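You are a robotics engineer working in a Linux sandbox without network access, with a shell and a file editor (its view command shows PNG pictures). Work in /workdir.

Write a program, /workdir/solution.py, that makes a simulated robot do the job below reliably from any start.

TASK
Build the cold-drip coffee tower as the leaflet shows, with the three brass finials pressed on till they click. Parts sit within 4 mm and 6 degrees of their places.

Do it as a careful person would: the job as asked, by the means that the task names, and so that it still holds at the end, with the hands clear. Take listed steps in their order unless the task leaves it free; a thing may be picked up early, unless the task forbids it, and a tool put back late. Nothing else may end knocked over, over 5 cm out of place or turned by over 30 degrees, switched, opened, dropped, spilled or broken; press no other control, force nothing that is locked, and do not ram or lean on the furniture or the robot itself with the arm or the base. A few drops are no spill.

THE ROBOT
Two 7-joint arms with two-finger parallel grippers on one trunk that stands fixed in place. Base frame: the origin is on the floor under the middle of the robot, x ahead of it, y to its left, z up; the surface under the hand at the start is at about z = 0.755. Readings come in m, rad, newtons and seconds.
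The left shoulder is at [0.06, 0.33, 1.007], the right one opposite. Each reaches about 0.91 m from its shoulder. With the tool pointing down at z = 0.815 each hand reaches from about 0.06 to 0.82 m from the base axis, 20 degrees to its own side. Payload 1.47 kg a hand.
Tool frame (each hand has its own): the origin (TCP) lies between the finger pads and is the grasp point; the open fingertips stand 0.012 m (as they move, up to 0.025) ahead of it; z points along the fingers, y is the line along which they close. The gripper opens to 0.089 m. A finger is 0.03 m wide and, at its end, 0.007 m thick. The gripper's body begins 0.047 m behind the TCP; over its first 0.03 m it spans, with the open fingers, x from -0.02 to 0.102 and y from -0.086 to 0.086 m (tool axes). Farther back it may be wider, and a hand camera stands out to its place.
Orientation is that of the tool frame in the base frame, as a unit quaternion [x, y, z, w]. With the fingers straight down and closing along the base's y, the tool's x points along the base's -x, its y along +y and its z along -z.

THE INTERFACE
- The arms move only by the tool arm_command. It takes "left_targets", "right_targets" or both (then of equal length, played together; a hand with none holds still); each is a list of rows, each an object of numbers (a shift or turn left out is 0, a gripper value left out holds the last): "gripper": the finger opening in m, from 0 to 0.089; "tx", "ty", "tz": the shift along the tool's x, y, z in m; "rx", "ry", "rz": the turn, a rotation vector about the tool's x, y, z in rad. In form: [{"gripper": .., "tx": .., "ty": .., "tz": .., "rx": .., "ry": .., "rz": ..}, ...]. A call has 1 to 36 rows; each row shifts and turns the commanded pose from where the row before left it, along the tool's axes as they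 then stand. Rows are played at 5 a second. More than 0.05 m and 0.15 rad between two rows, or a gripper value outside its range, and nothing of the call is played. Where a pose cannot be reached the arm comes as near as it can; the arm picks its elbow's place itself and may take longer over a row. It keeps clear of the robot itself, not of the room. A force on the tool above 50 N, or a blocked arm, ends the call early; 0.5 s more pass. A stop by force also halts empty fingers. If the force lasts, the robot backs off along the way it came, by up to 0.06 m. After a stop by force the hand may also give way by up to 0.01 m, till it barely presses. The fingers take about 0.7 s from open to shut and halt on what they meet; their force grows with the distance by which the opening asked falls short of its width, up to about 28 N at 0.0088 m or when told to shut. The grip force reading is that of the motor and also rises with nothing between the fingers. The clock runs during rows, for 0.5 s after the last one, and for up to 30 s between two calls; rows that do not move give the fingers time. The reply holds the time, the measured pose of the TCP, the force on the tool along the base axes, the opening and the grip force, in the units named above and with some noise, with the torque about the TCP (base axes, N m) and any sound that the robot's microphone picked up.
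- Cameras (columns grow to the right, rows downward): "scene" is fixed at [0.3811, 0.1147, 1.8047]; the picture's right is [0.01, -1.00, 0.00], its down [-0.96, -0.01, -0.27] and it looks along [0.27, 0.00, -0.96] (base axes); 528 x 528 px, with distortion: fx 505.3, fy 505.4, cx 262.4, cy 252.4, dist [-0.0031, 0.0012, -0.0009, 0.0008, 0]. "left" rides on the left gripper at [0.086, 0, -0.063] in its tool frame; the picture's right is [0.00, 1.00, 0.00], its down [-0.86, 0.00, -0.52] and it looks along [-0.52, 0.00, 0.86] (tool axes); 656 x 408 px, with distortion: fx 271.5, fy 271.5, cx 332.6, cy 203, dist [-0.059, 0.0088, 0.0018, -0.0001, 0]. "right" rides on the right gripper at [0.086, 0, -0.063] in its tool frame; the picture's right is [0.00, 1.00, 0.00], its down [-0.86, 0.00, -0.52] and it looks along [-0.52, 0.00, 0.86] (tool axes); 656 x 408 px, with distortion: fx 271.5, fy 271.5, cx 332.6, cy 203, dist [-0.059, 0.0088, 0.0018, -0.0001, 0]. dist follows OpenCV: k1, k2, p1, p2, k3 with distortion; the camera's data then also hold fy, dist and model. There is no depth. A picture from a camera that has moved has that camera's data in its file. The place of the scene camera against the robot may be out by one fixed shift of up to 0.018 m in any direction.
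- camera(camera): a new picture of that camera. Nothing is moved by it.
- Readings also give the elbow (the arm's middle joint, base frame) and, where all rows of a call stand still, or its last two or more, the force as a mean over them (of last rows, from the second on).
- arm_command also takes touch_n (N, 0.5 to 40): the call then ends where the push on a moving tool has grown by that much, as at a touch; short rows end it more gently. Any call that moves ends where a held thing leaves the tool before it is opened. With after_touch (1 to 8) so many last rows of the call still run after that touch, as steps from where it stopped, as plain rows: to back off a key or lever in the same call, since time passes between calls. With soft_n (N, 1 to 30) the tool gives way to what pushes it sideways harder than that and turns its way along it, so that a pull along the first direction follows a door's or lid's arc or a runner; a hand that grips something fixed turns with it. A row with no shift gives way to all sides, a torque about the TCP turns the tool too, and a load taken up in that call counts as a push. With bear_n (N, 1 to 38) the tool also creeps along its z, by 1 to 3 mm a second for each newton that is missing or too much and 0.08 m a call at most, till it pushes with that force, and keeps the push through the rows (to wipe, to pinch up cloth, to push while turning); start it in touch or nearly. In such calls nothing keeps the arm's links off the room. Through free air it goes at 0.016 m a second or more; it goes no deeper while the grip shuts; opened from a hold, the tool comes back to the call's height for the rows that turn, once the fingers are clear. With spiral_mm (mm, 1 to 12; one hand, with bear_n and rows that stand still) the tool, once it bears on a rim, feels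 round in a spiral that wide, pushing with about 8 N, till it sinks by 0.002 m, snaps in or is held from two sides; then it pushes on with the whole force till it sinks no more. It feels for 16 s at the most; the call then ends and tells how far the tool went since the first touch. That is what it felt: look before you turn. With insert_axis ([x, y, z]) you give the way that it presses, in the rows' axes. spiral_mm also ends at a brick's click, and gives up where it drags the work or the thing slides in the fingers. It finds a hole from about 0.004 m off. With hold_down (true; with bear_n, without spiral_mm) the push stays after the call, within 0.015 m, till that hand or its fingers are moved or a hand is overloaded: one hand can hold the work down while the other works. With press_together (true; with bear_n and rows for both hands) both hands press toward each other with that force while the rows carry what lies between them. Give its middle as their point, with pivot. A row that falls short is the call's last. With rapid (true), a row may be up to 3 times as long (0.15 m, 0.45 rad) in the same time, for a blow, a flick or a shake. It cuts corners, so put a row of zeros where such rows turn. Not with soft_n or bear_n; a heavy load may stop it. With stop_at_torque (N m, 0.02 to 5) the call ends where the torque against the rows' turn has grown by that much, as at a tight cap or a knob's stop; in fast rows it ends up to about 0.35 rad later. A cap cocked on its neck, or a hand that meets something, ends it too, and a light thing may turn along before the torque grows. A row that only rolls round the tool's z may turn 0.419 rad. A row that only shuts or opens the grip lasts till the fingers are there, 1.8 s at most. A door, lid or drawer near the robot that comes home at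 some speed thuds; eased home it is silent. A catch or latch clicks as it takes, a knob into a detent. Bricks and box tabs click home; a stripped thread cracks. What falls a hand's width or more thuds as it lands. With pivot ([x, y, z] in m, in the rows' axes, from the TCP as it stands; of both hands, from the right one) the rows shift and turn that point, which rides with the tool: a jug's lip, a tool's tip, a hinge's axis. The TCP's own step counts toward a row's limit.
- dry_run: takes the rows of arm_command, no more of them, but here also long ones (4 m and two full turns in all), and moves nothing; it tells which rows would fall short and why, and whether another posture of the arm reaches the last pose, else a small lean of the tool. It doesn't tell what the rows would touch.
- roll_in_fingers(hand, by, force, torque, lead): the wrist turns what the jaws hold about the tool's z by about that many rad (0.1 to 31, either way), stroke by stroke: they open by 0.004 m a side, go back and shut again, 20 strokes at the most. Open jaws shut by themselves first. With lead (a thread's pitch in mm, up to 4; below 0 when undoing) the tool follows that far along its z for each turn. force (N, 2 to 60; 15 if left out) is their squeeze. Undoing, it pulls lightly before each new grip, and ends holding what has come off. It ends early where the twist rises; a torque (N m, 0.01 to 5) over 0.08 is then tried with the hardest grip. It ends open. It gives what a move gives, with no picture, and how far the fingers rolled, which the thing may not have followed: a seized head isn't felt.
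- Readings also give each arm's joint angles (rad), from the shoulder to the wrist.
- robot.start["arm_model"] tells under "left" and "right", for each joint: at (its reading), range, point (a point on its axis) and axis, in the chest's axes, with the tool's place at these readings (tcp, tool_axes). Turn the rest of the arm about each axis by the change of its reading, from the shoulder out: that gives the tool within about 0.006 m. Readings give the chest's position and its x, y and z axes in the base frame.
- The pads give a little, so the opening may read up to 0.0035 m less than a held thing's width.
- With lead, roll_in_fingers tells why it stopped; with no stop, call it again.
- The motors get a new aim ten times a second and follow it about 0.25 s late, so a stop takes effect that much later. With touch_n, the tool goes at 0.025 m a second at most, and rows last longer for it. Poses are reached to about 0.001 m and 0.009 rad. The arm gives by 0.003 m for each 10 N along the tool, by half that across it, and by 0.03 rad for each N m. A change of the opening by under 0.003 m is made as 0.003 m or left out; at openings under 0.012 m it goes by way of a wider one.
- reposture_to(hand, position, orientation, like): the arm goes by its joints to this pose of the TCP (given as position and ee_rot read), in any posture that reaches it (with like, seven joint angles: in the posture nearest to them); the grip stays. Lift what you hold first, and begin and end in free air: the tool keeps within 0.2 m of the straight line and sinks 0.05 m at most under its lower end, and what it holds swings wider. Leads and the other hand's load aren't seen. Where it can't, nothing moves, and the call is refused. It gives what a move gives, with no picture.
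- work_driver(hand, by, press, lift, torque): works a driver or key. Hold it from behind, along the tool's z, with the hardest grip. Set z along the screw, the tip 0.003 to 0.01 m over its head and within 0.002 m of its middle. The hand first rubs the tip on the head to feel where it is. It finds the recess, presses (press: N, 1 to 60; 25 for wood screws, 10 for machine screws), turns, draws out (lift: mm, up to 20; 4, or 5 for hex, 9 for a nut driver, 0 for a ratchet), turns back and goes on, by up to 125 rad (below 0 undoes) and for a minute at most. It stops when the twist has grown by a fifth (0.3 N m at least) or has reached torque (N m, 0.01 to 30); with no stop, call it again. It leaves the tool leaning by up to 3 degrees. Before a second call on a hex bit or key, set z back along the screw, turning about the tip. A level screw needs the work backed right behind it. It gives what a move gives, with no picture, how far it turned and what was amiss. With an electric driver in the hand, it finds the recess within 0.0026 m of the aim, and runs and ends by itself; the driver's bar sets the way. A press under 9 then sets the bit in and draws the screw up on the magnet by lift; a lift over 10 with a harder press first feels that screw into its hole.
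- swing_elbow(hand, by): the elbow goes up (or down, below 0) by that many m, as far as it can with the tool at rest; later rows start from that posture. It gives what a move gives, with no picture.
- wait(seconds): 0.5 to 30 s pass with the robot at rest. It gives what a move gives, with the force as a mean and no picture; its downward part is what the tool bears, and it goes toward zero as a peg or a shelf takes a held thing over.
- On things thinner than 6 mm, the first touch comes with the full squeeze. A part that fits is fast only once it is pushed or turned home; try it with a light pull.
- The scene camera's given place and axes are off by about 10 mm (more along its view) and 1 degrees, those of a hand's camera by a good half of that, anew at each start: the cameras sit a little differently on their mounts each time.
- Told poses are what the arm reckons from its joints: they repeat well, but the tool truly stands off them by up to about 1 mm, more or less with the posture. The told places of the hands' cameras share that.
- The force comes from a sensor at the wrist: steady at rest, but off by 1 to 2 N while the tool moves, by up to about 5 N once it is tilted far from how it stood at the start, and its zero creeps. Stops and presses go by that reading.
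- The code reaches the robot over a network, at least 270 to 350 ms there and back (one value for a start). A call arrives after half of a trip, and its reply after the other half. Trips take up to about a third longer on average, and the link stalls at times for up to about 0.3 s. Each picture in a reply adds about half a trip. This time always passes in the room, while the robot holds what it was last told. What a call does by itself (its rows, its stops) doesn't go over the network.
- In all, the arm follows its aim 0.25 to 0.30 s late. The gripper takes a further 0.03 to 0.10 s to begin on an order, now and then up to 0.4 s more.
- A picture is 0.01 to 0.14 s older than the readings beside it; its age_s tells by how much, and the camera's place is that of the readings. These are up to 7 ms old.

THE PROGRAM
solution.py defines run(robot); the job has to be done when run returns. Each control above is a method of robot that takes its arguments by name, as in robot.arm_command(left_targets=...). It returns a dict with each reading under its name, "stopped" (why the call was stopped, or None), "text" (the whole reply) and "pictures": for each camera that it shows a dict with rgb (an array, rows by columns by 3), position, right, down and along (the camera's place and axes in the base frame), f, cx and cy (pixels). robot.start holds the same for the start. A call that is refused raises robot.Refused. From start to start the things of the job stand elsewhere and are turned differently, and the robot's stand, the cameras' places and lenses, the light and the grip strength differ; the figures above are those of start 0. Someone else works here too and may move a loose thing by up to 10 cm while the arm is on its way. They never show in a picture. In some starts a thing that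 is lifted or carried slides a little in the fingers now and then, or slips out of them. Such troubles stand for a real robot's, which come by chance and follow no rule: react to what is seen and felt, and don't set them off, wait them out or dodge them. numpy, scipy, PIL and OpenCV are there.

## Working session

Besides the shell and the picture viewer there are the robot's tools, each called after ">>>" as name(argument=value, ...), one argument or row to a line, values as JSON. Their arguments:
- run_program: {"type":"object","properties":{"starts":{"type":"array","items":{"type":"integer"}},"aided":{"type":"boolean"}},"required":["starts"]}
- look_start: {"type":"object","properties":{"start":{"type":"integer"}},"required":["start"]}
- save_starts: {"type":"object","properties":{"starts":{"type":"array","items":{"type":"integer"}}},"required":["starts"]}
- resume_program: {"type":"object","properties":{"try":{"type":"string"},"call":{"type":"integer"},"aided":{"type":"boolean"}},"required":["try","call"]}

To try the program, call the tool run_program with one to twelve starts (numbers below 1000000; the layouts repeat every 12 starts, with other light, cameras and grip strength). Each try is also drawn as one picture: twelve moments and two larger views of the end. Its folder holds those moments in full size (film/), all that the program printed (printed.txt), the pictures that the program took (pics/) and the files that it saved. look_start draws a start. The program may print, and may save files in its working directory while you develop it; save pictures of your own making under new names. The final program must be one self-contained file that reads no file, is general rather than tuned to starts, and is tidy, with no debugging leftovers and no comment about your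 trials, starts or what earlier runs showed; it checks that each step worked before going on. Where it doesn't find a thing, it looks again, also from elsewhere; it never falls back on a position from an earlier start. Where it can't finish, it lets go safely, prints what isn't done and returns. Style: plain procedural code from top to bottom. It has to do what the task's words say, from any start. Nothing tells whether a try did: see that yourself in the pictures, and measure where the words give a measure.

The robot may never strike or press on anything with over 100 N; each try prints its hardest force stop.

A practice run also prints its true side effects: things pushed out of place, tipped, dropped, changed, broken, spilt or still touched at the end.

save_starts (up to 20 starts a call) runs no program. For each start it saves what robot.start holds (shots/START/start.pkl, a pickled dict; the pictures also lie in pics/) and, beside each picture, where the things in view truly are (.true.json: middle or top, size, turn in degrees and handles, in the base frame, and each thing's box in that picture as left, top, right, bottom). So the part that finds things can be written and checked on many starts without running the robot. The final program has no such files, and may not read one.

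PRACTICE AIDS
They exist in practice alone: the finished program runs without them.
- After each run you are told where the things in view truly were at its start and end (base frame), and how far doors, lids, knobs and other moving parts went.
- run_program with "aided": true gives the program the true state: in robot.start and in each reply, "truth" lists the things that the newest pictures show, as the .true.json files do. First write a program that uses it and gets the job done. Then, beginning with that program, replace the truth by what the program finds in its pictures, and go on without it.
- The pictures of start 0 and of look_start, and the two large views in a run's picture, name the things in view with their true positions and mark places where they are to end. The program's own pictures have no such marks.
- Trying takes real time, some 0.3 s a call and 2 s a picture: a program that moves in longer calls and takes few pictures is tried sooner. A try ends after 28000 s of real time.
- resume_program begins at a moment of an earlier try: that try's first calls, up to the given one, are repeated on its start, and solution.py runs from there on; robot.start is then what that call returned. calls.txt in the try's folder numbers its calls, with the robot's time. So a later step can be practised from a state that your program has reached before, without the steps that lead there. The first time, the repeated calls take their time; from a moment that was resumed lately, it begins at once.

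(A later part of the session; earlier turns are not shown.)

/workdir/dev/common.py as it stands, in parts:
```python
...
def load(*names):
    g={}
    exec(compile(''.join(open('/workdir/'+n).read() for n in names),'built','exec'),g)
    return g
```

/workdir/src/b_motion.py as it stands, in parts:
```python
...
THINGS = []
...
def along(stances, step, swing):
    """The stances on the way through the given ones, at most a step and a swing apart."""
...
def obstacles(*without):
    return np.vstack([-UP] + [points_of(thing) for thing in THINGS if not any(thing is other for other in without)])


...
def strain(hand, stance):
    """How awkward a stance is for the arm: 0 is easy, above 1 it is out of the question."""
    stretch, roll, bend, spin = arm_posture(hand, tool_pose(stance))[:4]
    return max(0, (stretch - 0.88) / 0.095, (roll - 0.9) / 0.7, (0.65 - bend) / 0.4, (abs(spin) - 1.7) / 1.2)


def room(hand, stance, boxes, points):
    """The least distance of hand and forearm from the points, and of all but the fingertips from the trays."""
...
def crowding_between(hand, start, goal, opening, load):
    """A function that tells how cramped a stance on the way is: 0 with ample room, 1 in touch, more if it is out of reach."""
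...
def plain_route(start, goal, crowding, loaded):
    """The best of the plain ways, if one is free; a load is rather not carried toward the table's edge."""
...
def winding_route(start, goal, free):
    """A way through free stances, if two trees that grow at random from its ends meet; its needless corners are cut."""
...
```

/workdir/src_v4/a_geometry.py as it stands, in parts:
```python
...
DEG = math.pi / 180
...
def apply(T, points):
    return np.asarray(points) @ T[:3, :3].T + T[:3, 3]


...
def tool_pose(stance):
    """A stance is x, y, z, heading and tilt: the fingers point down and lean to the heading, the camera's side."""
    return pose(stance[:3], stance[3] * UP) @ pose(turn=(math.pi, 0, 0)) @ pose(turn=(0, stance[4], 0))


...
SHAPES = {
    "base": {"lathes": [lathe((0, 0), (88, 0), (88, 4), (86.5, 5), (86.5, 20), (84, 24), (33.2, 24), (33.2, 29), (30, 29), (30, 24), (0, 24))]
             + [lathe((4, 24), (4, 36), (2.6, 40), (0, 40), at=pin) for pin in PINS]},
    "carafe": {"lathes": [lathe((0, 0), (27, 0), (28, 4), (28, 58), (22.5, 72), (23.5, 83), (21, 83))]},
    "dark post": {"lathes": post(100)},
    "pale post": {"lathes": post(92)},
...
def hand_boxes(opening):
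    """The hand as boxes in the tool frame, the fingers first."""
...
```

```bash
cd /workdir; cat dev/q1.py dev/p3.py dev/mock2.py dev/trace.py dev/drops.py dev/vlib.py; ls /tmp/*.pkl | head -60
```

```text
from vlib import *
P=pics('013_start212'); p=P[85]
THINGS[:]=p['things']; TOWER[:]=[t for t,w in zip(THINGS,p['tower']) if w]
lid=of_kind('lid')[0]; hand='right'
st=np.array([.6642,.0116,.8322,-58.9*DEG,-5.9*DEG]); lid['grip']=inverse(tool_pose(raised(st,-.0245)))@lid['pose']
RIG[hand]={'aim':tool_pose(st),'heading':st[3]}
base=of_kind('base')[0]
goal=raised(holding_over(lid,base['pose']@pose((0,0,.32)),39*DEG),.034)
pickle.dump((THINGS,lid,hand,st,goal,.016),open('/tmp/route_212.pkl','wb'))
t0=time.time(); way=route(hand,goal,.016,lid); print(time.time()-t0)
f=lambda s:np.r_[s[:3]*1000,s[3:]/DEG].round().astype(int)
print([f(s) for s in way])
pts=obstacles(lid); boxes=hand_boxes(.016)
for s in along([st,*way],.02,.12): print(f(s),'room %.0f strain %.2f'%(room(hand,s,boxes,pts)*1000,strain(hand,s)))
"plans for recorded awkward poses"
from vlib import *
def seat_for(tower):
    k=len(tower)-1; n=0
    for kind,places,h,depth in STEPS:
        offs=sorted([np.array([*p,h])*MM for p in places],key=lambda o:-apply(tower[0]['pose'],o)[0])
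        for o in offs:
            if n==k: return kind,{'pose':tower[0]['pose']@pose(o),'on tower':True,'depth':depth*MM,'cost':0},0
            n+=1
if __name__=='__main__':
  for f in sys.argv[1:]:
    T,flags=pickle.load(open(f,'rb')); THINGS[:]=T; TOWER[:]=[t for t,fl in zip(T,flags) if fl]; TOWER.sort(key=lambda t:t['kind']!='base')
    part=T[-1]; kind,seat,depth=seat_for(TOWER)
    THINGS[:]=[t for t in THINGS if t is part or not among(t,loose(part['kind']))]
    t0=time.time(); r=choose(kind,seat,depth)
    print(f[8:-4],kind,'at',np.round((middle_of(part)-TOWER[0]['pose'][:3,3])*1000),'tilt %.0f az %.0f'%(tilt_of(part['pose'])/DEG,azimuth(part['pose'][:3,2])/DEG),end=' -> ')
    if r:
        p=r; goal=p['goal']; print(p['hand'],p['hold'],'skew %.0f'%(skew_of(part,p['pick'][3])/DEG),np.round(p['opening']*1000),np.round(p['pick'][3:]/DEG),np.round(p['place'][3:]/DEG),'seat' if goal is seat else 'spot %.0f'%(tilt_of(goal['pose'])/DEG),'%.0f s'%(time.time()-t0),flush=True)
    else: print('none','%.0f s'%(time.time()-t0),flush=True)
import sys; sys.path.insert(0,'/workdir/dev')
from common import *
from scipy.spatial.transform import Rotation as Rot
import os
os.makedirs('/tmp/mock',exist_ok=True)
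g=load('solution.py')
class R:
    Refused=ValueError
    def __init__(s,n):
        s.start=pickle.load(open(f'/workdir/shots/{n}/start.pkl','rb')); s.start['truth']=json.load(open(f'/workdir/shots/{n}/pics/000_scene.true.json'))['things']
        s.r={k:v for k,v in s.start.items() if k not in('arm_model',)}; s.r['text']=''; s.r['stopped']=None
    def reposture_to(s,hand,position,orientation,like):
        s.r[hand+'_position']=position; s.r[hand+'_ee_rot']=orientation; s.r[hand+'_joint angles']=like; return s.r
    def swing_elbow(s,hand,by): return s.r
    def arm_command(s,left_targets=None,right_targets=None,**k):
        h='left' if left_targets else 'right'; rows=left_targets or right_targets
        p=np.array(s.r[h+'_position']); Q=Rot.from_quat(s.r[h+'_ee_rot'])
        assert len(rows)<=36
        for r in rows:
            t=[r.get(k,0) for k in('tx','ty','tz')]; w=[r.get(k,0) for k in('rx','ry','rz')]
            assert np.linalg.norm(t)<=.05 and np.linalg.norm(w)<=.15,(t,w)
            p=p+Q.apply(t); Q=Q*Rot.from_rotvec(w); s.r['time']+=.2
            if 'gripper' in r: s.r[h+'_width']=r['gripper']+.009*(len(rows)==2); s.r[h+'_finger_force']=20
        s.r['time']+=.8
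        s.r['stopped']='touch' if k.get('touch_n') in(3,4) and len(rows)<36 else None
        s.r['heard']='snap' if len(rows)==5 and abs(rows[1].get('tz',1))<1e-6 and .002<abs(rows[0].get('tz',0))<.0041 else None
        if s.r['stopped']: p=p+[0,0,.01 if k['touch_n']==4 else .006]
        s.r[h+'_position']=p; s.r[h+'_ee_rot']=Q.as_quat(); s.r[h+'_elbow']=g['arm_posture'](h,g['pose'](p,Q.as_rotvec()))[5]; return s.r
    def camera(s,camera): return s.start
n=int(sys.argv[1]); r=R(n); os.chdir('/tmp/mock')
def survey():
    g['tour']()
    run=[x for x in sorted(glob.glob('/tmp/sv_*.pkl')) if int(x.split('start')[1][:-4])%12==n][0]
    T=pickle.load(open(run,'rb'))[0]; b=[t for t in T if t['kind']=='base'][0]['pose'][:3,3]
    T+=[{'kind':'leaflet','pose':g['pose'](b+[.135,0,0])}]+[{'kind':'tray','pose':g['pose'](b+[-.025,y,0])} for y in(-.3,.3)]
    for k in g['lacking'].__call__(g['PARTS']) if g['THINGS'].extend(T) is None else (): T2={'kind':k,'pose':g['pose']((b[0]+.03+.04*(k=='pale post'),b[1]+.43-.05*(k=='pale post'),.76))}; g['THINGS'].append(T2)
    g['TOWER'][:]=g['of_kind']('base'); return True
g['survey']=survey
g['relocate']=lambda *a:True
g['measure_grip']=lambda *a:None
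g['measure_tower']=lambda *a:True
def sits(hand,part,seat): part['pose']=seat['pose']; return True
g['sits']=sits
t=time.time(); g['run'](r); print(time.time()-t, r.r['time'])
print('\n'.join(l for l in g['LOG'] if '==' in l))


# ======== development logging
import pickle, time, traceback, builtins
LOG, PICS, BRIEF, DEV = [], [], [""], {"truth": None, "tag": "", "t0": time.time()}
np.set_printoptions(suppress=True, linewidth=220, precision=4)


def note(*a, brief=False):
    line = "%6.1f " % RIG["now"]["time"] + " ".join(str(x) for x in a)
    LOG.append(line)
    if brief:
        BRIEF.append(line)


def mm(v):
    return np.round(np.asarray(v) * 1000, 1)


def versus(part):
    if not DEV["truth"]:
        return ""
    c = [t for t in world_from_truth(DEV["truth"]) if t["kind"] == part["kind"]]
    if not c:
        return "no truth"
    t = min(c, key=lambda t: np.linalg.norm(t["centre"] - middle_of(part)))
    d = middle_of(part) - (t["centre"] if t["tilt"] > 8 else middle_of(t))
    if np.linalg.norm(d) > .04 and part["kind"] == "finial":
        return "no truth"
    yaw = " yaw %.1f" % (nearest_turn(azimuth(part["pose"][:3, 0]) - azimuth(t["pose"][:3, 0]), 0, THIRDS[1]) / DEG) if part["kind"] in ("base", "bracket") else ""
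    return "err %s tilt %.1f/%s%s" % (mm(d), tilt_of(part["pose"]) / DEG, t["tilt"], yaw)


def wrapped(name):
    def deco(f):
        inner = globals()[name]
        globals()[name] = lambda *a, **k: f(inner, *a, **k)
    return deco


@wrapped("order")
def _(inner, control, **k):
    r = inner(control, **k)
    hand = k.get("hand") or ("left" if "left_targets" in k else "right")
    now = RIG["now"]
    rows = k.get(hand + "_targets", ())
    sag = arm_posture(hand, tool(hand))[5] - reading(hand, "elbow")
    note("   ", control[:7], hand[0], len(rows) or np.round(k.get("by", 0), 3), mm(tool(hand)[:3, 3]), np.round(stance_of(tool(hand))[3:] / DEG, 1), "F", reading(hand, "contact_force"), "w", mm(reading(hand, "width")),
         reading(hand, "finger_force"), "q", reading(hand, "joint angles").round(1), "sag", mm(sag).round(), now.get("heard") or "", (now.get("stopped") or "")[:90], "" if r or now.get("stopped") else "REFUSED")
    if "short" in now.get("text", "") or "reach" in now.get("text", ""):
        note("!! text", [l for l in now["text"].splitlines() if "short" in l or "reach" in l][0][:200], brief=True)
    if now.get("heard") and now["heard"] != "snap" or now.get("stopped") and "touch_n" not in k:
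        note("!!", DEV["tag"], now.get("heard"), (now.get("stopped") or "")[:80], brief=True)
    return r


def look(hand):
    r = RIG["robot"].camera(camera=hand)
    DEV["truth"] = r.get("truth")
    if r.get("heard"):
        note("!! heard in camera call", r["heard"], brief=True)
    PICS.append(dict(tag="%d %s" % (len(PICS), DEV["tag"]), cam=hand, pic=r["pictures"][hand], truth=r.get("truth"), things=[dict(t) for t in THINGS],
                     tower=[among(t, TOWER) for t in THINGS], mount=RIG[hand]["mount"], read={k: v for k, v in RIG["now"].items() if k not in ("pictures", "text", "truth")}))
    note("  pic", len(PICS) - 1)
    return make_view(hand, r["pictures"][hand], tool(hand), float(reading(hand, "width")))


@wrapped("survey")
def _(inner):
    DEV["tag"] = "survey"
    r = inner()
    DEV["truth"] = RIG["robot"].start.get("truth")
    for t in THINGS:
        if "agreement" in t:
            note("  ", t["kind"], mm(t["pose"][:3, 3]), "%.2f" % t["agreement"], "tilt %.0f yaw %.0f" % (tilt_of(t["pose"]) / DEG, azimuth(t["pose"][:3, 0]) / DEG), versus(t))
    note("survey", r, "pics", len(PICS), "lacking", lacking(SETTING + PARTS + ["holder"]), "real %.0f s" % (time.time() - DEV["t0"]), brief=True)
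    return r


@wrapped("recognise")
def _(inner, views, wanted, *a):
    n, t0 = len(THINGS), time.time()
    r = inner(views, wanted, *a)
    if not wanted:
        return r
    note("recognise", len(wanted), "%.0f s" % (time.time() - t0), [(t["kind"], mm(middle_of(t)).round().tolist(), round(tilt_of(t["pose"]) / DEG), round(t["agreement"], 2)) for t in THINGS[n:]] if len(wanted) < 4 else "",
         brief=DEV["tag"] != "survey")
    return r


@wrapped("plan_transfer")
def _(inner, *a):
    r = inner(*a)
    if r[1]:
        r[1]["cost"] = r[0]
    return r


@wrapped("choose")
def _(inner, kind, seat, attempt):
    t0 = time.time()
    p = inner(kind, seat, attempt)
    DEV["tag"] = "%s#%d" % (kind, len(TOWER))
    if p:
        note("==", DEV["tag"], p["hand"], "open", mm(p["opening"]), "pick", mm(p["pick"][:3]).round(), np.round(p["pick"][3:] / DEG), "place", mm(p["place"][:3]).round(), np.round(p["place"][3:] / DEG),
             "seat" if p["goal"] is seat else "SPOT %.0f hold %s skew %.0f" % (tilt_of(p["goal"]["pose"]) / DEG, p["hold"], skew_of(p["part"], p["pick"][3]) / DEG), "cost %.1f" % p["cost"], "%.1f s" % (time.time() - t0),
             brief=leaning(p["part"]) or p["goal"] is not seat)
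    else:
        note("!! no plan", DEV["tag"], brief=True)
    return p


@wrapped("relocate")
def _(inner, part, view, reach, least):
    before = part["pose"]
    r = inner(part, view, reach, least)
    note("  relocate", r, "a %.2f" % traced(part, [view]), "moved", mm(part["pose"][:3, 3] - before[:3, 3]), versus(part))
    if not r:
        note("!!", DEV["tag"], "not there, a %.2f" % traced(part, [view]), versus(part), brief=True)
    return r


@wrapped("measure_grip")
def _(inner, hand, part, view):
    before = tool(hand) @ part["grip"]
    inner(hand, part, view)
    d = part["pose"][:3, 3] - before[:3, 3]
    note("  grip", DEV["tag"], "a %.2f" % traced(part, [view]), "slid", mm(d), versus(part), brief=np.linalg.norm(d) > .006)


@wrapped("measure_tower")
def _(inner, view, seat):
    before = seat["pose"]
    r = inner(view, seat)
    m, s = np.sum([outline_match([view], thing, THINGS) for thing in TOWER], axis=0)[:, 0]
    note("  tower", r, "a %.2f" % (m / s), "seat moved", mm(seat["pose"][:3, 3] - before[:3, 3]), versus(TOWER[0]), brief=not r)
    return r


@wrapped("lower")
def _(inner, hand, part, seat, heading):
    n = len(PICS)
    r = inner(hand, part, seat, heading)
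    note("  lower", DEV["tag"], r, "tries", len(PICS) - n, "foot-seat", mm((tool(hand) @ part["grip"] - seat["pose"])[:3, 3]), brief=not r or len(PICS) - n > 1)
    return r


@wrapped("sits")
def _(inner, hand, part, seat):
    n, keep = len(PICS), []
    global traced
    plain = traced
    def spy(thing, views):
        a = plain(thing, views)
        keep.append("a %.2f off %s tilt %.1f" % (a, mm((thing["pose"] - seat["pose"])[:3, 3]), tilt_of(thing["pose"]) / DEG))
        return a
    traced = spy
    r = inner(hand, part, seat)
    traced = plain
    note("  sits", DEV["tag"], r, keep, versus(part), brief=not r or len(PICS) - n > 1)
    return r


@wrapped("press_home")
def _(inner, finial):
    n = len(LOG)
    r = inner(finial)
    note("  press", r, "calls", len(LOG) - n, brief=not r)
    return r


def run(robot, inner=run):
    try:
        inner(robot)
    except Exception:
        BRIEF.append(traceback.format_exc()[-900:])
    finally:
        pickle.dump(PICS, open("pics.pkl", "wb"))
        open("log.txt", "w").write("\n".join(LOG) + "\n")
        open("brief.txt", "w").write("\n".join(BRIEF) + "\n")
        print("" if len(BRIEF[-1]) < 400 else BRIEF[-1])
        print("real %.0f s" % (time.time() - DEV["t0"]))


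# ======== practice: let parts fall on the way
DROP = {"done": set(), "row": None, "rng": None, "first": 0}


@wrapped("travel")
def _(inner, hand, goal, opening=None, load=None):
    if DROP["rng"] is None:
        DROP["rng"] = np.random.default_rng(int(RIG["robot"].start["pictures"]["left"]["rgb"].sum()))
        DROP["first"] = DROP["rng"].choice([0, 5, 11])
    if load is not None and len(TOWER) not in DROP["done"]:
        DROP["done"].add(len(TOWER))
        if len(TOWER) > DROP["first"] and DROP["rng"].random() < 0.7:
            DROP["row"] = DROP["rng"].random()
    return inner(hand, goal, opening, load)


@wrapped("play")
def _(inner, hand, rows, **k):
    if DROP["row"] is None:
        return inner(hand, rows, **k)
    share, DROP["row"] = DROP["row"], None
    at = int(1 + share ** 2 * max(1, len(rows) - 9))
    rows = [dict(row) for row in rows[:at + 2]]
    rows[at]["gripper"] = float(reading(hand, "width")) + 0.005
    inner(hand, rows)
    note("DROP", DEV["tag"], "row", at, mm(tool(hand)[:3, 3]).round(), brief=True)
    return False
import sys; sys.path.insert(0,'/workdir/dev')
from common import *
import cv2, os
from view import sheet
from scipy.spatial.transform import Rotation as Rot
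G=load('src/a_geometry.py','src/b_motion.py','src/c_vision.py','src/d_find.py','src/e_task.py','dev/truthlib.py')
globals().update({k:v for k,v in G.items() if not k.startswith('__')})
RUNS=sorted(os.path.basename(r) for r in glob.glob('/workdir/runs/00[567]*'))
def pics(run): return pickle.load(open('/workdir/runs/%s/pics.pkl'%run,'rb'))
def tool_of(p):
    h=p['cam']; return pose(p['read'][h+'_position'],Rot.from_quat(p['read'][h+'_ee_rot']).as_rotvec())
def told(pic):
    T=np.eye(4); T[:3,:3]=np.array([pic['right'],pic['down'],pic['along']]).T; T[:3,3]=pic['position']
    U,_,V=np.linalg.svd(T[:3,:3]); T[:3,:3]=U@V
    return T
def nominal(P,h):
    p=[p for p in P if p['cam']==h][0]; return inverse(tool_of(p))@told(p['pic'])
def view_of(p): return make_view(p['cam'],p['pic'],tool_of(p),p['read'][p['cam']+'_width'])
def draw(view,things,others=(),scale=2,crop=None):
    im=cv2.resize((255*(view['rgb']/255.)**0.8).astype(np.uint8),None,fx=scale,fy=scale,interpolation=cv2.INTER_CUBIC)
    allp=[]
    for t in things:
        px=sight(view,t,others)[1]; allp.append(px)
        for u in (px+.5)*scale-.5: cv2.circle(im,tuple(int(round(v*16)) for v in u),12,(0,255,0),-1,cv2.LINE_AA,4)
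    if crop and len(np.vstack(allp)):
        a=np.vstack(allp); c=((a.min(0)+a.max(0))/2*scale).astype(int)
        im=np.pad(im,((crop,crop),(crop,crop),(0,0)))[c[1]+crop//2:c[1]+crop//2+crop,c[0]+crop//2:c[0]+crop//2+crop]
    return im
def twist(A,B):
    D=inverse(A)@B; return np.r_[D[:3,3]*1000,turn_between(A,B)/DEG]
NOM=pose((0.086,0,-0.063)); NOM[:3,:3]=[[0,-.8556,-.5177],[1,0,0],[0,-.5177,.8556]]
NOM[:3,:3]=Rot.from_matrix(NOM[:3,:3]).as_matrix()
def scene_at(p, W0=None):
    "true things in this picture, upright only"
    return [t for t in world_from_truth(p['truth']) if t['tilt']<=1]
def plane(view,o,u,v,ur,vr,ppm=4,step=10):
    a=np.arange(ur[0],ur[1],1/ppm); b=np.arange(vr[1],vr[0],-1/ppm)
    pts=np.array(o)+(a[None,:,None]*np.array(u)+b[:,None,None]*np.array(v))/1000
    uv=pixels_of(view,apply(inverse(camera(view)),pts)).astype(np.float32)
    im=cv2.remap(view['rgb'],uv,None,cv2.INTER_CUBIC); g=im.copy()
    for t in range(-500,500,step):
        X=int((t-ur[0])*ppm); Y=int((vr[1]-t)*ppm)
        cv2.line(g,(X,0),(X,im.shape[0]),(0,200,0),1); cv2.line(g,(0,Y),(im.shape[1],Y),(0,200,0),1)
    im=cv2.addWeighted(im,.75,g,.25,0)
    for t in range(-500,500,2*step):
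        cv2.putText(im,str(t),(int((t-ur[0])*ppm)+2,im.shape[0]-4),0,.4,(0,0,255),1); cv2.putText(im,str(t),(2,int((vr[1]-t)*ppm)-2),0,.4,(0,0,255),1)
    return im
/tmp/col.pkl
/tmp/ev_100_461.pkl
/tmp/ev_100_550.pkl
/tmp/ev_100_677.pkl
/tmp/ev_101_1077.pkl
/tmp/ev_101_142.pkl
/tmp/ev_101_242.pkl
/tmp/ev_101_328.pkl
/tmp/ev_101_394.pkl
/tmp/ev_101_468.pkl
/tmp/ev_101_469.pkl
/tmp/ev_102_1075.pkl
/tmp/ev_102_433.pkl
/tmp/ev_102_613.pkl
/tmp/ev_102_718.pkl
/tmp/ev_102_806.pkl
/tmp/ev_103_461.pkl
/tmp/ev_103_606.pkl
/tmp/ev_104_325.pkl
/tmp/ev_104_988.pkl
/tmp/ev_105_1024.pkl
/tmp/ev_105_110.pkl
/tmp/ev_105_1198.pkl
/tmp/ev_105_186.pkl
/tmp/ev_105_261.pkl
/tmp/ev_105_385.pkl
/tmp/ev_105_561.pkl
/tmp/ev_105_628.pkl
/tmp/ev_105_707.pkl
/tmp/ev_105_857.pkl
/tmp/ev_10_101.pkl
/tmp/ev_3_256.pkl
/tmp/ev_3_661.pkl
/tmp/ev_3_907.pkl
/tmp/r2a.pkl
/tmp/r2b.pkl
/tmp/route_212.pkl
/tmp/sv_006_start0.pkl
/tmp/sv_006_start1.pkl
/tmp/sv_006_start4.pkl
/tmp/sv_006_start5.pkl
/tmp/sv_007_start10.pkl
/tmp/sv_007_start11.pkl
/tmp/sv_007_start14.pkl
/tmp/sv_007_start15.pkl
/tmp/sv_007_start16.pkl
/tmp/sv_007_start22.pkl
/tmp/sv_007_start25.pkl
/tmp/sv_007_start3.pkl
/tmp/sv_007_start6.pkl
/tmp/sv_007_start7.pkl
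/tmp/sv_007_start8.pkl
/tmp/sv_007_start9.pkl
/tmp/sw_008_start0.pkl
/tmp/sw_008_start25.pkl
/tmp/sw_010_start204.pkl
/tmp/sw_010_start205.pkl
/tmp/sw_010_start206.pkl
/tmp/sw_010_start207.pkl
/tmp/sw_010_start208.pkl
```

```bash
cd /workdir; cat src/c_vision.py src/d_find.py
```

```text
# ---------------------------------------------------------------- outlines of shapes

def spacing_at(size):
    return min(max(size / 9, 0.0015), 0.004)


def prepare(shape):
    """Adds a shape's bands (strips of turned surface) and its rims and edges, as points with the two faces that meet there."""
    bands, creases = [], []
    for centre, profile in shape.get("lathes", ()):
        normals = unit(np.diff(profile, axis=0)) @ np.array([[0, -1], [1, 0]])
        bands += [np.r_[centre[:2], a, b, normal] for a, b, normal in zip(profile, profile[1:], normals)]
        for (r, z), before, after in zip(profile[1:], normals, [*normals[1:], (-1, 0)]):
            count = int(2 * math.pi * r / spacing_at(r))
            creases += [[centre + r * out + z * UP, np.cross(UP, out) * spacing_at(r),
                         before[0] * out + before[1] * UP, after[0] * out + after[1] * UP]
                        for out in map(level, np.linspace(0, 2 * math.pi, count, endpoint=False))]
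    for frame, half in shape.get("boxes", ()):
        for axis in range(3):
            run, one, other = np.roll(frame[:3, :3].T, -axis, axis=0)
            (length, wide, deep), spacing = np.roll(half, -axis), spacing_at(half.max())
            creases += [[frame[:3, 3] + s * run + u * wide * one + v * deep * other, run * spacing, u * one, v * other]
                        for u in (-1, 1) for v in (-1, 1) for s in np.arange(spacing / 2 - length, length, spacing)]
    shape.update(bands=np.array(bands).reshape(-1, 8), creases=np.array(creases))


for outline in SHAPES.values():
    prepare(outline)


def hidden(shape, eye, points):
    """Which of the points the shape hides from the eye; all in the shape's frame."""
    rays, start, end = unit(eye - points), 0.0012, np.linalg.norm(eye - points, axis=1)
    blocked = np.zeros(len(points), bool)
    if len(shape.get("bands", ())):
        cx, cy, r0, z0, r1, z1, nr, nz = shape["bands"].T
        x, y, z = points[:, :1] - cx, points[:, 1:2] - cy, points[:, 2:]
        u, v, w = rays.T[:, :, None]
        gap = nr * r0 + nz * (z0 - z)
        a = nr ** 2 * (u * u + v * v) - (nz * w) ** 2
        b = nr ** 2 * (x * u + y * v) + gap * nz * w
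        square = b * b - a * (nr ** 2 * (x * x + y * y) - gap ** 2) + 1e-16
        t = (np.sqrt(np.maximum(square, 0)) * np.array([1, -1])[:, None, None] - b) / np.where(a == 0, 1e-12, a)
        r, h = np.hypot(x + t * u, y + t * v) - r0, z + t * w - z0
        share = (r * (r1 - r0) + h * (z1 - z0)) / ((r1 - r0) ** 2 + (z1 - z0) ** 2)
        blocked |= ((t > start) & (t < end[:, None]) & (share >= 0) & (share <= 1) & (np.abs(r * nr + h * nz) < 1e-5)).any(axis=(0, 2))
    if len(shape.get("boxes", ())):
        frames, half = (np.array(column) for column in zip(*shape["boxes"]))
        local, slope = (points - frames[:, None, :3, 3]) @ frames[:, :3, :3], rays @ frames[:, :3, :3] + 1e-12
        enter, leave = (side * half[:, None] / np.abs(slope) - local / slope for side in (-1, 1))
        blocked |= (np.maximum(enter.max(axis=2), start) < np.minimum(leave.min(axis=2), end)).any(axis=0)
    return blocked


def contour(shape, eye):
    """Points and tangents of the lines that a shape shows to the eye; all in the shape's frame."""
    points, tangents, one, other = shape["creases"].transpose(1, 0, 2)
    front, back = (((eye - points) * face).sum(axis=1) > 0 for face in (one, other))
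    shown = (front != back) | (front & ((one * other).sum(axis=1) < 0.7))
    points, tangents = [points[shown]], [tangents[shown]]
    for cx, cy, r0, z0, r1, z1, nr, nz in shape["bands"][shape["bands"][:, 6] > 0.1]:
        centre = np.array([cx, cy, 0])
        grazing = (r0 - nz * (eye[2] - z0) / nr) / max(math.hypot(eye[0] - cx, eye[1] - cy), 1e-6)
        for side in (-1, 1) if abs(grazing) < 1 else ():
            out = level(azimuth(eye - centre) + side * math.acos(grazing))
            count = max(1, round(math.hypot(r1 - r0, z1 - z0) / spacing_at(r0)))
            step = ((r1 - r0) * out + (z1 - z0) * UP) / count
            points.append(centre + r0 * out + z0 * UP + (np.arange(count)[:, None] + 0.5) * step)
            tangents.append(np.tile(step, (count, 1)))
    points, tangents = np.vstack(points), np.vstack(tangents)
    shown = ~hidden(shape, eye, points)
    return points[shown], tangents[shown]


# ---------------------------------------------------------------- pictures

BINS = 12


def make_view(hand, picture, at, opening):
    """A picture without distortion, with its edges: their strength and doubled angle as one complex number."""
    K = np.array([[picture["f"], 0, picture["cx"]], [0, picture["fy"], picture["cy"]], [0, 0, 1]])
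    maps = cv2.initUndistortRectifyMap(K, np.array(picture["dist"], float), None, K, picture["rgb"].shape[1::-1], cv2.CV_32FC1)
    rgb = cv2.remap(picture["rgb"], *maps, cv2.INTER_CUBIC, borderMode=cv2.BORDER_REPLICATE)
    return {"hand": hand, "tool": at, "fingers": {"boxes": hand_boxes(opening)[:10]}, "K": K, "rgb": rgb, **edges_of(rgb)}


def edges_of(rgb):
    smooth = cv2.GaussianBlur(rgb.astype(np.float32), (0, 0), 0.6)
    slope = (cv2.Scharr(smooth, -1, 1, 0) + 1j * cv2.Scharr(smooth, -1, 0, 1)) / 32
    edges = (slope ** 2).sum(axis=2).astype(np.complex64)
    faint = 1.5 + 0.02 * cv2.GaussianBlur(smooth.mean(axis=2), (0, 0), 3)
    size = np.sqrt(np.abs(edges))
    ridge = np.maximum(size - cv2.GaussianBlur(size, (0, 0), 2), 0)
    strength = ridge ** 2 / (ridge ** 2 + faint ** 2 / 2)
    echoes = []
    for angle in np.arange(BINS) * 2 * math.pi / BINS:
        echo = strength * np.maximum(np.cos(np.angle(edges) - np.float32(angle)), 0) ** 4
        echoes.append(255 * cv2.GaussianBlur(cv2.dilate(echo, np.ones((3, 3))), (0, 0), 0.8))
    red, green, blue = np.log(smooth + 8).transpose(2, 0, 1)
    return {"edges": np.dstack([edges.real, edges.imag]), "faint": faint, "echoes": np.array(echoes, np.uint8),
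            "tones": np.dstack([red - blue, 2 * green - red - blue])}


def camera(view):
    return view["tool"] @ RIG[view["hand"]]["mount"]


def pixels_of(view, points):
    """The pixels of points that are given in the camera's frame."""
    return points[..., :2] / np.maximum(points[..., 2:], 0.001) * view["K"].diagonal()[:2] + view["K"][:2, 2]


def in_frame(view, pixels):
    return ((pixels > 4) & (pixels < np.array(view["rgb"].shape[1::-1]) - 5)).all(axis=-1)


def unblocked(view, points, others):
    """Which of the points, in the base frame, neither the fingers nor the other things hide."""
    eye, back = camera(view)[:3, 3], inverse(view["tool"])
    free = ~hidden(view["fingers"], apply(back, eye), apply(back, points))
    rays = unit(points - eye)
    for other in others:
        shape = SHAPES[other["kind"]]
        middle = apply(other["pose"], shape["middle"]) - eye
        near = free & ((rays @ middle) ** 2 > middle @ middle - shape["reach"] ** 2)
        if near.any():
            back = inverse(other["pose"])
            free[near] = ~hidden(shape, apply(back, eye), apply(back, points[near]))
    return free


def sight(view, thing, others):
    """The visible outline of a thing: points in its frame, their pixels, the normals there and the lengths in pixels."""
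    T = inverse(camera(view)) @ thing["pose"]
    points, tangents = thing.get("wires") or contour(SHAPES[thing["kind"]], inverse(T)[:3, 3])
    pixels = pixels_of(view, apply(T, points))
    shown = in_frame(view, pixels)
    if "wires" not in thing and shown.any():
        shown[shown] = unblocked(view, apply(thing["pose"], points[shown]), [other for other in others if other is not thing])
    run = pixels_of(view, apply(T, (points + tangents)[shown])) - pixels[shown]
    return points[shown], pixels[shown], unit(run)[:, ::-1] * (1, -1), np.linalg.norm(run, axis=1)


def nearest_edges(view, pixels, normals, span):
    """How far along its normal the likeliest edge lies from each pixel, and how sure it is."""
    steps = np.arange(-span - 1, span + 1.1, 0.5)
    lines = (pixels[:, None] + steps[:, None] * normals[:, None]).astype(np.float32)
    edges = cv2.remap(view["edges"], lines, None, cv2.INTER_CUBIC, borderMode=cv2.BORDER_REPLICATE)
    doubled = (normals[:, :1] + 1j * normals[:, 1:]) ** 2
    size = np.sqrt(np.maximum(edges[..., 0] * doubled.real + edges[..., 1] * doubled.imag, 0))
    before, peak, after = size[:, :-2], size[:, 1:-1], size[:, 2:]
    faint = view["faint"][pixels[:, 1].astype(int), pixels[:, 0].astype(int), None]
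    sure = peak ** 2 / (peak ** 2 + (2 * faint) ** 2) * (peak > before) * (peak >= after)
    best = np.arange(len(pixels)), (sure * peak ** 0.5 * np.exp(-1.5 * (steps[1:-1] / span) ** 2)).argmax(axis=1)
    between = (after - before)[best] / np.maximum((2 * peak - before - after)[best], 1e-6) / 4
    return steps[1:-1][best[1]] + np.clip(between, -0.25, 0.25), sure[best]


def give(shifts, turns=(0, 0, 0), heading=0, pivot=(0, 0, 0)):
    """How far a pose may be off: in mm, and in degrees about a pivot, in level axes with x along the heading."""
    axes = pose(turn=heading * UP)[:3, :3]
    turning = axes * np.multiply(turns, DEG)
    return np.block([[axes * np.multiply(shifts, MM), np.cross(pivot, turning.T).T], [np.zeros((3, 3)), turning]])


def fit(sightings, loose, spans, mount_give=np.zeros((6, 6))):
    """Moves things and camera mounts till the outlines lie on the edges of the pictures.

    A sighting is a view, a thing and the things that may hide it; loose lists pairs of a rigid group of things and its give.
    """
    slots = {id(thing): (12 + 6 * k, group[0]) for k, (group, _) in enumerate(loose) for thing in group}
    gives = np.zeros((12 + 6 * len(loose),) * 2)
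    for k, block in enumerate([mount_give, mount_give] + [block for _, block in loose]):
        gives[6 * k:6 * k + 6, 6 * k:6 * k + 6] = block
    total = np.zeros(len(gives))
    for span in spans:
        stiffness, pull = np.eye(len(gives)), -total
        for view, thing, others in sightings:
            points, pixels, normals, lengths = sight(view, thing, others)
            if len(points) < 6:
                continue
            miss, sure = nearest_edges(view, pixels, normals, span)
            eye = camera(view)
            seen = apply(inverse(eye) @ thing["pose"], points)
            rate = normals * view["K"].diagonal()[:2] / seen[:, 2:]
            rate = np.c_[rate, -(rate * seen[:, :2]).sum(axis=1) / seen[:, 2]]
            rows, first = np.zeros((len(points), len(gives))), 6 * HANDS.index(view["hand"])
            rows[:, first:first + 6] = -np.c_[rate, np.cross(seen, rate)]
            if id(thing) in slots:
                (first, leader), rate = slots[id(thing)], rate @ eye[:3, :3].T
                rows[:, first:first + 6] = np.c_[rate, np.cross(apply(thing["pose"], points) - leader["pose"][:3, 3], rate)]
            rows = rows @ gives
            weight = sure * np.minimum(lengths, 3) / (8 + lengths.sum() / 50) / (1 + (2.5 * miss / span) ** 2) ** 2 * 4
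            stiffness, pull = stiffness + rows.T * weight @ rows, pull + rows.T @ (weight * miss)
        step = np.linalg.solve(stiffness, pull)
        total, twists = total + step, (gives @ step).reshape(-1, 2, 3)
        for hand, twist in zip(HANDS, twists):
            RIG[hand]["mount"] = RIG[hand]["mount"] @ pose(*twist)
        for (group, _), (shift, turn) in zip(loose, twists[2:]):
            about = group[0]["pose"][:3, 3]
            for thing in group:
                thing["pose"] = pose(about + shift, turn) @ shifted(thing["pose"], -about)


# ---------------------------------------------------------------- finding things

# Lowest and highest warmth, log(r / b), and yellowness, log(g * g / r / b).
WOOD, BRASS, WHITE = ((0.25, -0.14), (1.1, 0.1)), ((0.4, 0.24), (3, 2)), ((-0.06, -0.09), (0.45, 0.13))
COLOURS = {"base": WOOD, "bracket": WOOD, "hub": WOOD, "lid": WOOD, "dark post": WOOD, "finial": BRASS, "nozzle": BRASS,
           "filter": WHITE, "chamber": WHITE, "holder": WHITE, "leaflet": WHITE, "tray": WHITE, "pale post": ((0.45, 0.05), (1.2, 0.33)),
           "carafe": ((0.4, -0.25), (3, 0.35)), "reservoir": ((-1, -0.12), (0.06, 0.15))}
# The tilts, in degrees, at which a part comes to rest on its side or its head.
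FALLEN = {"carafe": (90, 100), "dark post": (90,), "pale post": (90,), "chamber": (90, 180), "filter": (104,),
          "finial": (90,), "nozzle": (42, 65, 114, 180), "reservoir": (90, 180), "lid": (148,), "bracket": ()}
CLUTTER = 0.25


def grid(step, *reaches):
    """Shifts along x, y and z within the reaches; in mm."""
    axes = [np.arange(-int(reach / step), int(reach / step) + 1) * step * MM for reach in reaches]
    return np.stack(np.meshgrid(*axes), axis=-1).reshape(-1, 3)


def spots(view, thing, points, shifts):
    """Rows and columns of a thing's points for each shift of it, and which of them are in the picture."""
    eye = camera(view)
    seen = apply(inverse(eye) @ thing["pose"], points).astype(np.float32) + (shifts @ eye[:3, :3]).astype(np.float32)[:, None]
    column, row = (pixels_of(view, seen) + 0.5).astype(np.int32).transpose(2, 0, 1)
    inside = (row >= 0) & (row < view["faint"].shape[0]) & (column >= 0) & (column < view["faint"].shape[1])
    return row * inside, column * inside, inside


def outline_match(views, thing, others, shifts=np.zeros((1, 3)), most=1000):
    """For each shift of a thing: how many pixels of its outline lie on edges, and how many are in view."""
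    matched, shown = np.zeros(len(shifts)), np.full(len(shifts), 1e-6)
    for view in views:
        points, _, normals, lengths = sight(view, thing, others)
        every = 1 + len(points) // most
        rows, columns, inside = spots(view, thing, points[::every], shifts)
        bins = np.rint(np.arctan2(normals[::every, 1], normals[::every, 0]) * BINS / math.pi).astype(int) % BINS
        matched += (view["echoes"][bins, rows, columns] * inside) @ lengths[::every] * every / 255
        shown += inside @ lengths[::every] * every
    return matched, shown


def colour_match(views, thing, shifts=np.zeros((1, 3)), probes=None, colour=None):
    """For each shift of a thing: the share of it that has its colour in the pictures, or of some probes that have another."""
    (low, high), probes = colour or COLOURS[thing["kind"]], SHAPES[thing["kind"]]["probes"] if probes is None else probes
    matched, shown = np.zeros(len(shifts)), np.full(len(shifts), 1e-6)
    for view in views:
        rows, columns, inside = spots(view, thing, probes, shifts)
        tones = view["tones"][rows, columns]
        matched += (((tones > low) & (tones < high)).all(axis=2) & inside).sum(axis=1)
        shown += inside.sum(axis=1)
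    return matched / shown


def framing(views, thing):
    return [view for view in views if in_frame(view, pixels_of(view, apply(inverse(camera(view)), middle_of(thing))))]


def showing(views, thing):
    """The views that have the middle of a thing in the frame and clear of the fingers."""
    return [view for view in framing(views, thing) if unblocked(view, middle_of(thing)[None], ())[0]]


def of_kind(kind):
    return [thing for thing in THINGS if thing["kind"] == kind]


def support(place):
    """The height of what lies under a place: the tower's base, a tray or the table."""
    if any(level_distance(place, base["pose"][:3, 3]) < 0.086 for base in of_kind("base")):
        return TABLE + 0.024
    on_tray = any((np.abs(apply(inverse(tray["pose"]), place)[:2]) < (0.125, 0.15)).all() for tray in of_kind("tray"))
    return TRAY_FLOOR if on_tray else TABLE


def resting(kind, over, tilt=0.0, yaw=0.0):
    """A thing with its middle over a point of its support."""
    T = pose(turn=yaw * UP) @ pose(turn=(0, tilt, 0))
    T[:3, 3] = over - apply(T, SHAPES[kind]["middle"]) * (1, 1, 0) - apply(T, SHAPES[kind]["points"])[:, 2].min() * UP
    return {"kind": kind, "pose": T}


def attitudes_of(kind, tilts):
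    """Pairs of a tilt and a yaw, all round for each of some tilts in degrees."""
    round_count = max(12, SHAPES[kind]["reach"] / 0.0012)
    return [(tilt, yaw) for tilt in np.multiply(tilts, DEG)
            for yaw in np.linspace(0, 2 * math.pi, max(1, round(math.sin(tilt) * round_count)), endpoint=False)]


def spins(thing):
    """The turns about its own axis, in degrees, that make a thing look different."""
    return np.outer(range(0, 120, 4) if thing["kind"] in ("base", "bracket") else (0,), thing["pose"][:3, 2])


def turned(thing, turn):
    """The pose of a thing after a turn about its middle."""
    return pose(middle_of(thing), turn) @ shifted(thing["pose"], -middle_of(thing))


def unexplained(view, slack):
    """A view without the edges of the things that are known, and with the others widened by some pixels."""
    known = np.zeros(view["faint"].shape, np.uint8)
    for thing in THINGS:
        columns, rows = np.rint(sight(view, thing, THINGS)[1]).astype(int).T
        known[rows, columns] = 1
    echoes = view["echoes"] * (1 - cv2.dilate(known, np.ones((5, 5))))
    return {**view, "echoes": np.array([cv2.blur(cv2.dilate(echo, np.ones((slack, slack))), (slack, slack)) for echo in echoes])}


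def guesses(kind, views, tiles, attitudes, rises=(0,)):
    """Coarse poses round some places and in some attitudes in which a thing fits the pictures, the best first."""
    outline = "hub" if kind == "bracket" else kind
    shifts, found = np.vstack([grid(4, 24, 24, 0) + rise * MM * UP for rise in rises]), []
    table_edge = min((tray["pose"][0, 3] - 0.21 for tray in of_kind("tray")), default=0)
    for tile in (tile for tile in tiles if tile[0] > table_edge):
        tile = np.r_[tile[:2], max(support(tile), TRAY_FLOOR) - 0.002]
        thing = resting(outline, tile, attitudes[0][0])
        near = showing(views, thing)[:6]
        if len(framing(views, thing)) < min(2, len(views)) or colour_match(near, thing, shifts).max() < 0.2:
            continue
        for tilt, yaw in attitudes:
            thing = resting(outline, tile, tilt, yaw)
            colour = colour_match(near, thing, shifts)
            wanted = shifts[colour > 0.3]
            if len(wanted):
                matched, shown = outline_match(near, thing, (), wanted, 50)
                merit = (matched - CLUTTER * shown) / np.sqrt(shown) * np.minimum(colour[colour > 0.3], 0.7)
                for _ in range(2):
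                    found.append((merit.max(), {"kind": kind, "pose": shifted(thing["pose"], wanted[merit.argmax()])}))
                    merit[np.linalg.norm(wanted - wanted[merit.argmax()], axis=1) < 0.018] = -math.inf
    found = [thing for merit, thing in sorted(found, key=lambda pair: -pair[0]) if merit > 0]
    return [thing for thing in found if not any(collides(thing, leaflet) for leaflet in of_kind("leaflet"))]


def home_in(thing, views, others, shifts, turns=((0, 0, 0),)):
    """Moves a thing by that one of the shifts and of the turns, in degrees, with which it fits best."""
    best, others = (-math.inf,), [other for other in others if other is not thing]
    for turn in turns:
        trial = {"kind": thing["kind"], "pose": turned(thing, np.multiply(turn, DEG))}
        matched, shown = outline_match(views, trial, others, shifts, 150)
        merit = matched - CLUTTER * shown
        best = max(best, (merit.max(), shifted(trial["pose"], shifts[merit.argmax()])), key=lambda pair: pair[0])
    thing["pose"] = best[1]


def traced(thing, views):
    """From 0 to 1: how well the outline of a thing, as it stands, lies on the edges of the pictures."""
    matched, shown = outline_match(views, thing, THINGS)
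    return float(matched[0] / (shown[0] + 40))


def agreement(thing, views):
    """The same, less where the colour is wrong."""
    return traced(thing, views) * min(1, 0.3 + colour_match(showing(views, thing), thing)[0])


def unlike(things, count, gap, angle):
    """The first few of the things that differ from one another, and from the known ones, by a gap or an angle."""
    kept = []
    for thing in things:
        if len(kept) < count and all(np.linalg.norm(middle_of(thing) - middle_of(other)) > gap
                                     or thing["pose"][:3, 2] @ other["pose"][:3, 2] < math.cos(angle * DEG)
                                     for other in kept + of_kind(thing["kind"])):
            kept.append(thing)
    return kept


def standing_candidates(kind, views, tiles, count):
    """The best few upright poses of a thing round some places, each fitted and judged."""
    attitudes = [(0, yaw * DEG) for yaw in (range(-9, 10, 3) if kind in ("leaflet", "tray") else (0,))]
    found = unlike(guesses(kind, [unexplained(view, 1) for view in views], tiles, attitudes), count, 0.012, 180)
    for thing in found:
        near = showing(views, thing)
        thing["pose"][2, 3] = TABLE if kind in ("base", "tray", "leaflet") else support(middle_of(thing))
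        home_in(thing, near, THINGS, grid(1, 5, 5, 0), spins(thing))
        fit([(view, thing, THINGS) for view in near], [([thing], give((3, 3, 0), (0, 0, 5)))], (3, 2, 2))
        thing["agreement"] = agreement(thing, views)
    return found


def fit_fallen(thing, views, bare, props):
    """Fits and judges a part that may lie or lean anyhow; where nothing props it up, it has one of its resting tilts."""
    kind, near = thing["kind"], showing(views, thing)
    home_in(thing, near, THINGS, grid(1, 5, 5, 0), spins(thing))
    for step, shown in ((7, showing(bare, thing)), (3, near)):
        home_in(thing, shown, THINGS, grid(1.5, 4.5, 4.5, 4.5), grid(step, step, step, 0) / MM @ thing["pose"][:3, :3].T)
    fit([(view, thing, THINGS) for view in near], [([thing], give((3, 3, 3), (5, 5, 5)))], (4, 3, 2, 2))
    lean = min((tilt_of(thing["pose"]) - tilt * DEG for tilt in (0, *FALLEN[kind])), key=abs)
    if props.query(points_of(thing))[0].min() > 0.01:
        thing["pose"], lean = turned(thing, lean * unit(np.cross(thing["pose"][:3, 2], UP))), 0
        thing["pose"][2, 3] += support(middle_of(thing)) - points_of(thing)[:, 2].min()
        fit([(view, thing, THINGS) for view in near], [([thing], give((3, 3, 0.3), (1, 1, 5)))], (3, 2, 2))
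    pin = np.outer(SHAPES[kind]["height"] - np.linspace(0.004, 0.02, 6), UP)
    pinless = "post" in kind and colour_match(near, thing, probes=pin, colour=BRASS)[0] < 0.2
    thing["agreement"] = agreement(thing, views) - 0.02 - 0.05 * (abs(lean) > 8 * DEG) - 0.15 * pinless
    return thing


def fallen_candidates(kind, views, tiles, count):
    """The best few poses of a fallen part round some places; the very best are also tried end for end."""
    bare, props, found = [unexplained(view, 3) for view in views], cKDTree(obstacles()), []
    rough, fine = ([0], [0, 10]) if kind == "bracket" else ([*FALLEN[kind], 0, 30, 60], np.linspace(0, 180, 14))
    for place in unlike(guesses(kind, bare, tiles, attitudes_of(kind, rough)), count, 0.03, 180):
        for thing in unlike(guesses(kind, bare, [middle_of(place)], attitudes_of(kind, fine), (0, 9)), 4, 0.008, 18):
            found.append(fit_fallen(thing, views, bare, props))
    for thing in sorted(found, key=lambda thing: -thing["agreement"])[:0 if kind == "bracket" else 2]:
        across = level(azimuth(thing["pose"][:3, 2]) + math.pi / 2)
        found.append(fit_fallen({"kind": kind, "pose": turned(thing, math.pi * across)}, views, bare, props))
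    return found


def collides(thing, other):
    """Whether two things would stand in one another, or the first in or behind the leaflet."""
    if other["kind"] == "leaflet":
        x, y, _ = apply(inverse(other["pose"]), middle_of(thing))
        return x > -0.005 and abs(y) < 0.22
    if other["kind"] in ("tray", "peg", "collar"):
        return thing["kind"] == "tray" and level_distance(middle_of(thing), middle_of(other)) < 0.2
    one, two = (apply(each["pose"], SHAPES[each["kind"]]["core"]) for each in (thing, other))
    return np.linalg.norm(middle_of(thing) - middle_of(other)) < 0.015 or cKDTree(one).query(two)[0].min() < 0.0015


def recognise(views, wanted, tiles, likeliest, least, fallen_too=()):
    """Adds to THINGS, and returns, those of the wanted kinds that the views show well enough, rather near the likeliest place than far."""
    found, missing, known = [], list(wanted), len(THINGS)
    for kind in dict.fromkeys(wanted):
        found += standing_candidates(kind, views, tiles, wanted.count(kind) + 3)
        found += fallen_candidates(kind, views, tiles, wanted.count(kind) + 4) if kind in fallen_too else []
    for thing in sorted(found, key=lambda thing: 0.2 * level_distance(middle_of(thing), likeliest) - thing["agreement"]):
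        if thing["kind"] in missing and thing["agreement"] > least and not any(collides(thing, other) for other in THINGS):
            missing.remove(thing["kind"])
            THINGS.append(thing)
    return THINGS[known:]


# The outline of an open finger in the tool frame: straight pieces, in mm.
FINGER = (((15.5, 51.6, -2), (15.5, 51.5, 9)), ((15.5, 50.3, 9.9), (15.5, 47, 9.7)),
          ((11, 44.5, 10.6), (-11, 44.5, 10.6)), ((-14.7, 44.5, 6), (-14.8, 44.5, -22)))
MOUNT_GIVE = give((5, 5, 8), (0.4, 0.4, 0.3))


def sight_fingers(views):
    """Sets a camera's mount by the open fingers, which alone stay dark in all its views; returns that sighting."""
    rgb = np.max([view["rgb"] for view in views], axis=0)
    view = {**views[0], "tool": np.eye(4), "rgb": rgb, **edges_of(rgb)}
    pieces = [np.linspace(*(np.array(piece) * (1, side, 1) * MM), 12) for piece in FINGER for side in (-1, 1)]
    fingers = {"pose": np.eye(4), "wires": (np.vstack(pieces), np.vstack([np.gradient(piece, axis=0) for piece in pieces]))}
    mount = RIG[view["hand"]]["mount"]
    shifts = grid(1, 18, 18, 28) @ mount[:3, :3].T
    matched, shown = outline_match([view], fingers, (), shifts, 50)
    RIG[view["hand"]]["mount"] = shifted(mount, -shifts[(matched - CLUTTER * shown).argmax()])
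    fit([(view, fingers, ())] * 3, [], (5, 4, 3, 3, 2, 2), MOUNT_GIVE)
    return view, fingers, ()
```

```bash
cd /workdir; cat > dev/q2.py <<'EOF'
from vlib import *
f=lambda s:np.r_[s[:3]*1000,s[3:]/DEG].round().astype(int).tolist()
def way_for(hand,start,goal,opening,load,show=False):
    t0=time.time()
    crowding=crowding_between(hand,start,goal,opening,load)
    way=plain_route(start,goal,crowding,load is not None); how='plain'
    for most in (0.2,0.55):
        if way is None and crowding(goal)<most:
            way=winding_route(start,goal,lambda s:crowding(s)<most); how='wind%.2f'%most
    dt=time.time()-t0
    if way is None: return None,'NONE start %.2f goal %.2f %.1fs'%(crowding(start),crowding(goal),dt)
    pts=obstacles(load); boxes=hand_boxes(opening); S=along([start,*way],.005,.03)
    rooms=[room(hand,s,boxes,pts) for s in S]
    gaps=[cKDTree(pts).query(apply(tool_pose(s)@load['grip'],SHAPES[load['kind']]['points']))[0].min() for s in S[::3]] if load else [1]
    if show:
        for s in S[::3]: print(f(s),'room %.0f strain %.2f'%(room(hand,s,boxes,pts)*1000,strain(hand,s)))
    return way,'%s n%d room %.0f (ends %.0f %.0f) gap %.0f strain %.2f swerve %.0f %.1fs'%(how,len(along([start,*way],.035,.13)),min(rooms)*1000,room(hand,start,boxes,pts)*1000,rooms[-1]*1000,min(gaps)*1000,max(strain(hand,s) for s in S),1000*(min(start[0],goal[0])-min(s[0] for s in S+[start])),dt)
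if __name__=='__main__':
    T,lid,hand,st,goal,op=pickle.load(open('/tmp/route_212.pkl','rb')); THINGS[:]=T
    way,txt=way_for(hand,st,goal,op,lid,True); print(txt, way and [f(s) for s in way])
EOF
cd dev; OMP_NUM_THREADS=1 python q2.py
```

```text
[663, 10, 837, -58, -5] room 26 strain 0.83
[658, 6, 850, -57, -4] room 25 strain 0.76
[653, 2, 863, -55, -2] room 26 strain 0.68
[648, -3, 877, -53, -1] room 28 strain 0.61
[643, -7, 890, -51, 1] room 24 strain 0.53
[638, -11, 903, -49, 3] room 25 strain 0.46
[633, -15, 917, -48, 4] room 27 strain 0.38
[628, -19, 930, -46, 6] room 33 strain 0.30
[623, -24, 943, -44, 7] room 28 strain 0.22
[618, -28, 957, -42, 9] room 24 strain 0.14
[613, -32, 970, -40, 10] room 22 strain 0.06
[608, -36, 983, -39, 12] room 23 strain 0.00
[603, -41, 997, -37, 14] room 25 strain 0.00
[598, -42, 1009, -34, 15] room 29 strain 0.00
[593, -38, 1021, -29, 16] room 31 strain 0.00
[587, -33, 1032, -24, 18] room 31 strain 0.00
[582, -29, 1044, -19, 19] room 32 strain 0.00
[576, -24, 1055, -14, 20] room 34 strain 0.00
[571, -20, 1066, -9, 22] room 37 strain 0.00
[565, -16, 1078, -5, 23] room 40 strain 0.00
[560, -11, 1089, 0, 24] room 40 strain 0.00
[554, -7, 1100, 5, 26] room 40 strain 0.00
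[549, -3, 1112, 10, 27] room 40 strain 0.00
[543, 2, 1123, 15, 28] room 40 strain 0.00
[538, 6, 1134, 20, 30] room 40 strain 0.00
[532, 11, 1146, 25, 31] room 40 strain 0.00
[535, 21, 1150, 28, 32] room 40 strain 0.00
[542, 34, 1150, 30, 32] room 40 strain 0.00
[548, 47, 1150, 32, 32] room 40 strain 0.00
[555, 60, 1151, 34, 32] room 40 strain 0.00
[562, 72, 1151, 36, 32] room 40 strain 0.00
[568, 85, 1151, 38, 32] room 40 strain 0.00
wind0.20 n18 room 22 (ends 26 40) gap 23 strain 0.83 swerve 40 6.6s [[600, -44, 1006, -36, 15], [531, 12, 1150, 26, 32], [570, 90, 1152, 39, 32]]
```

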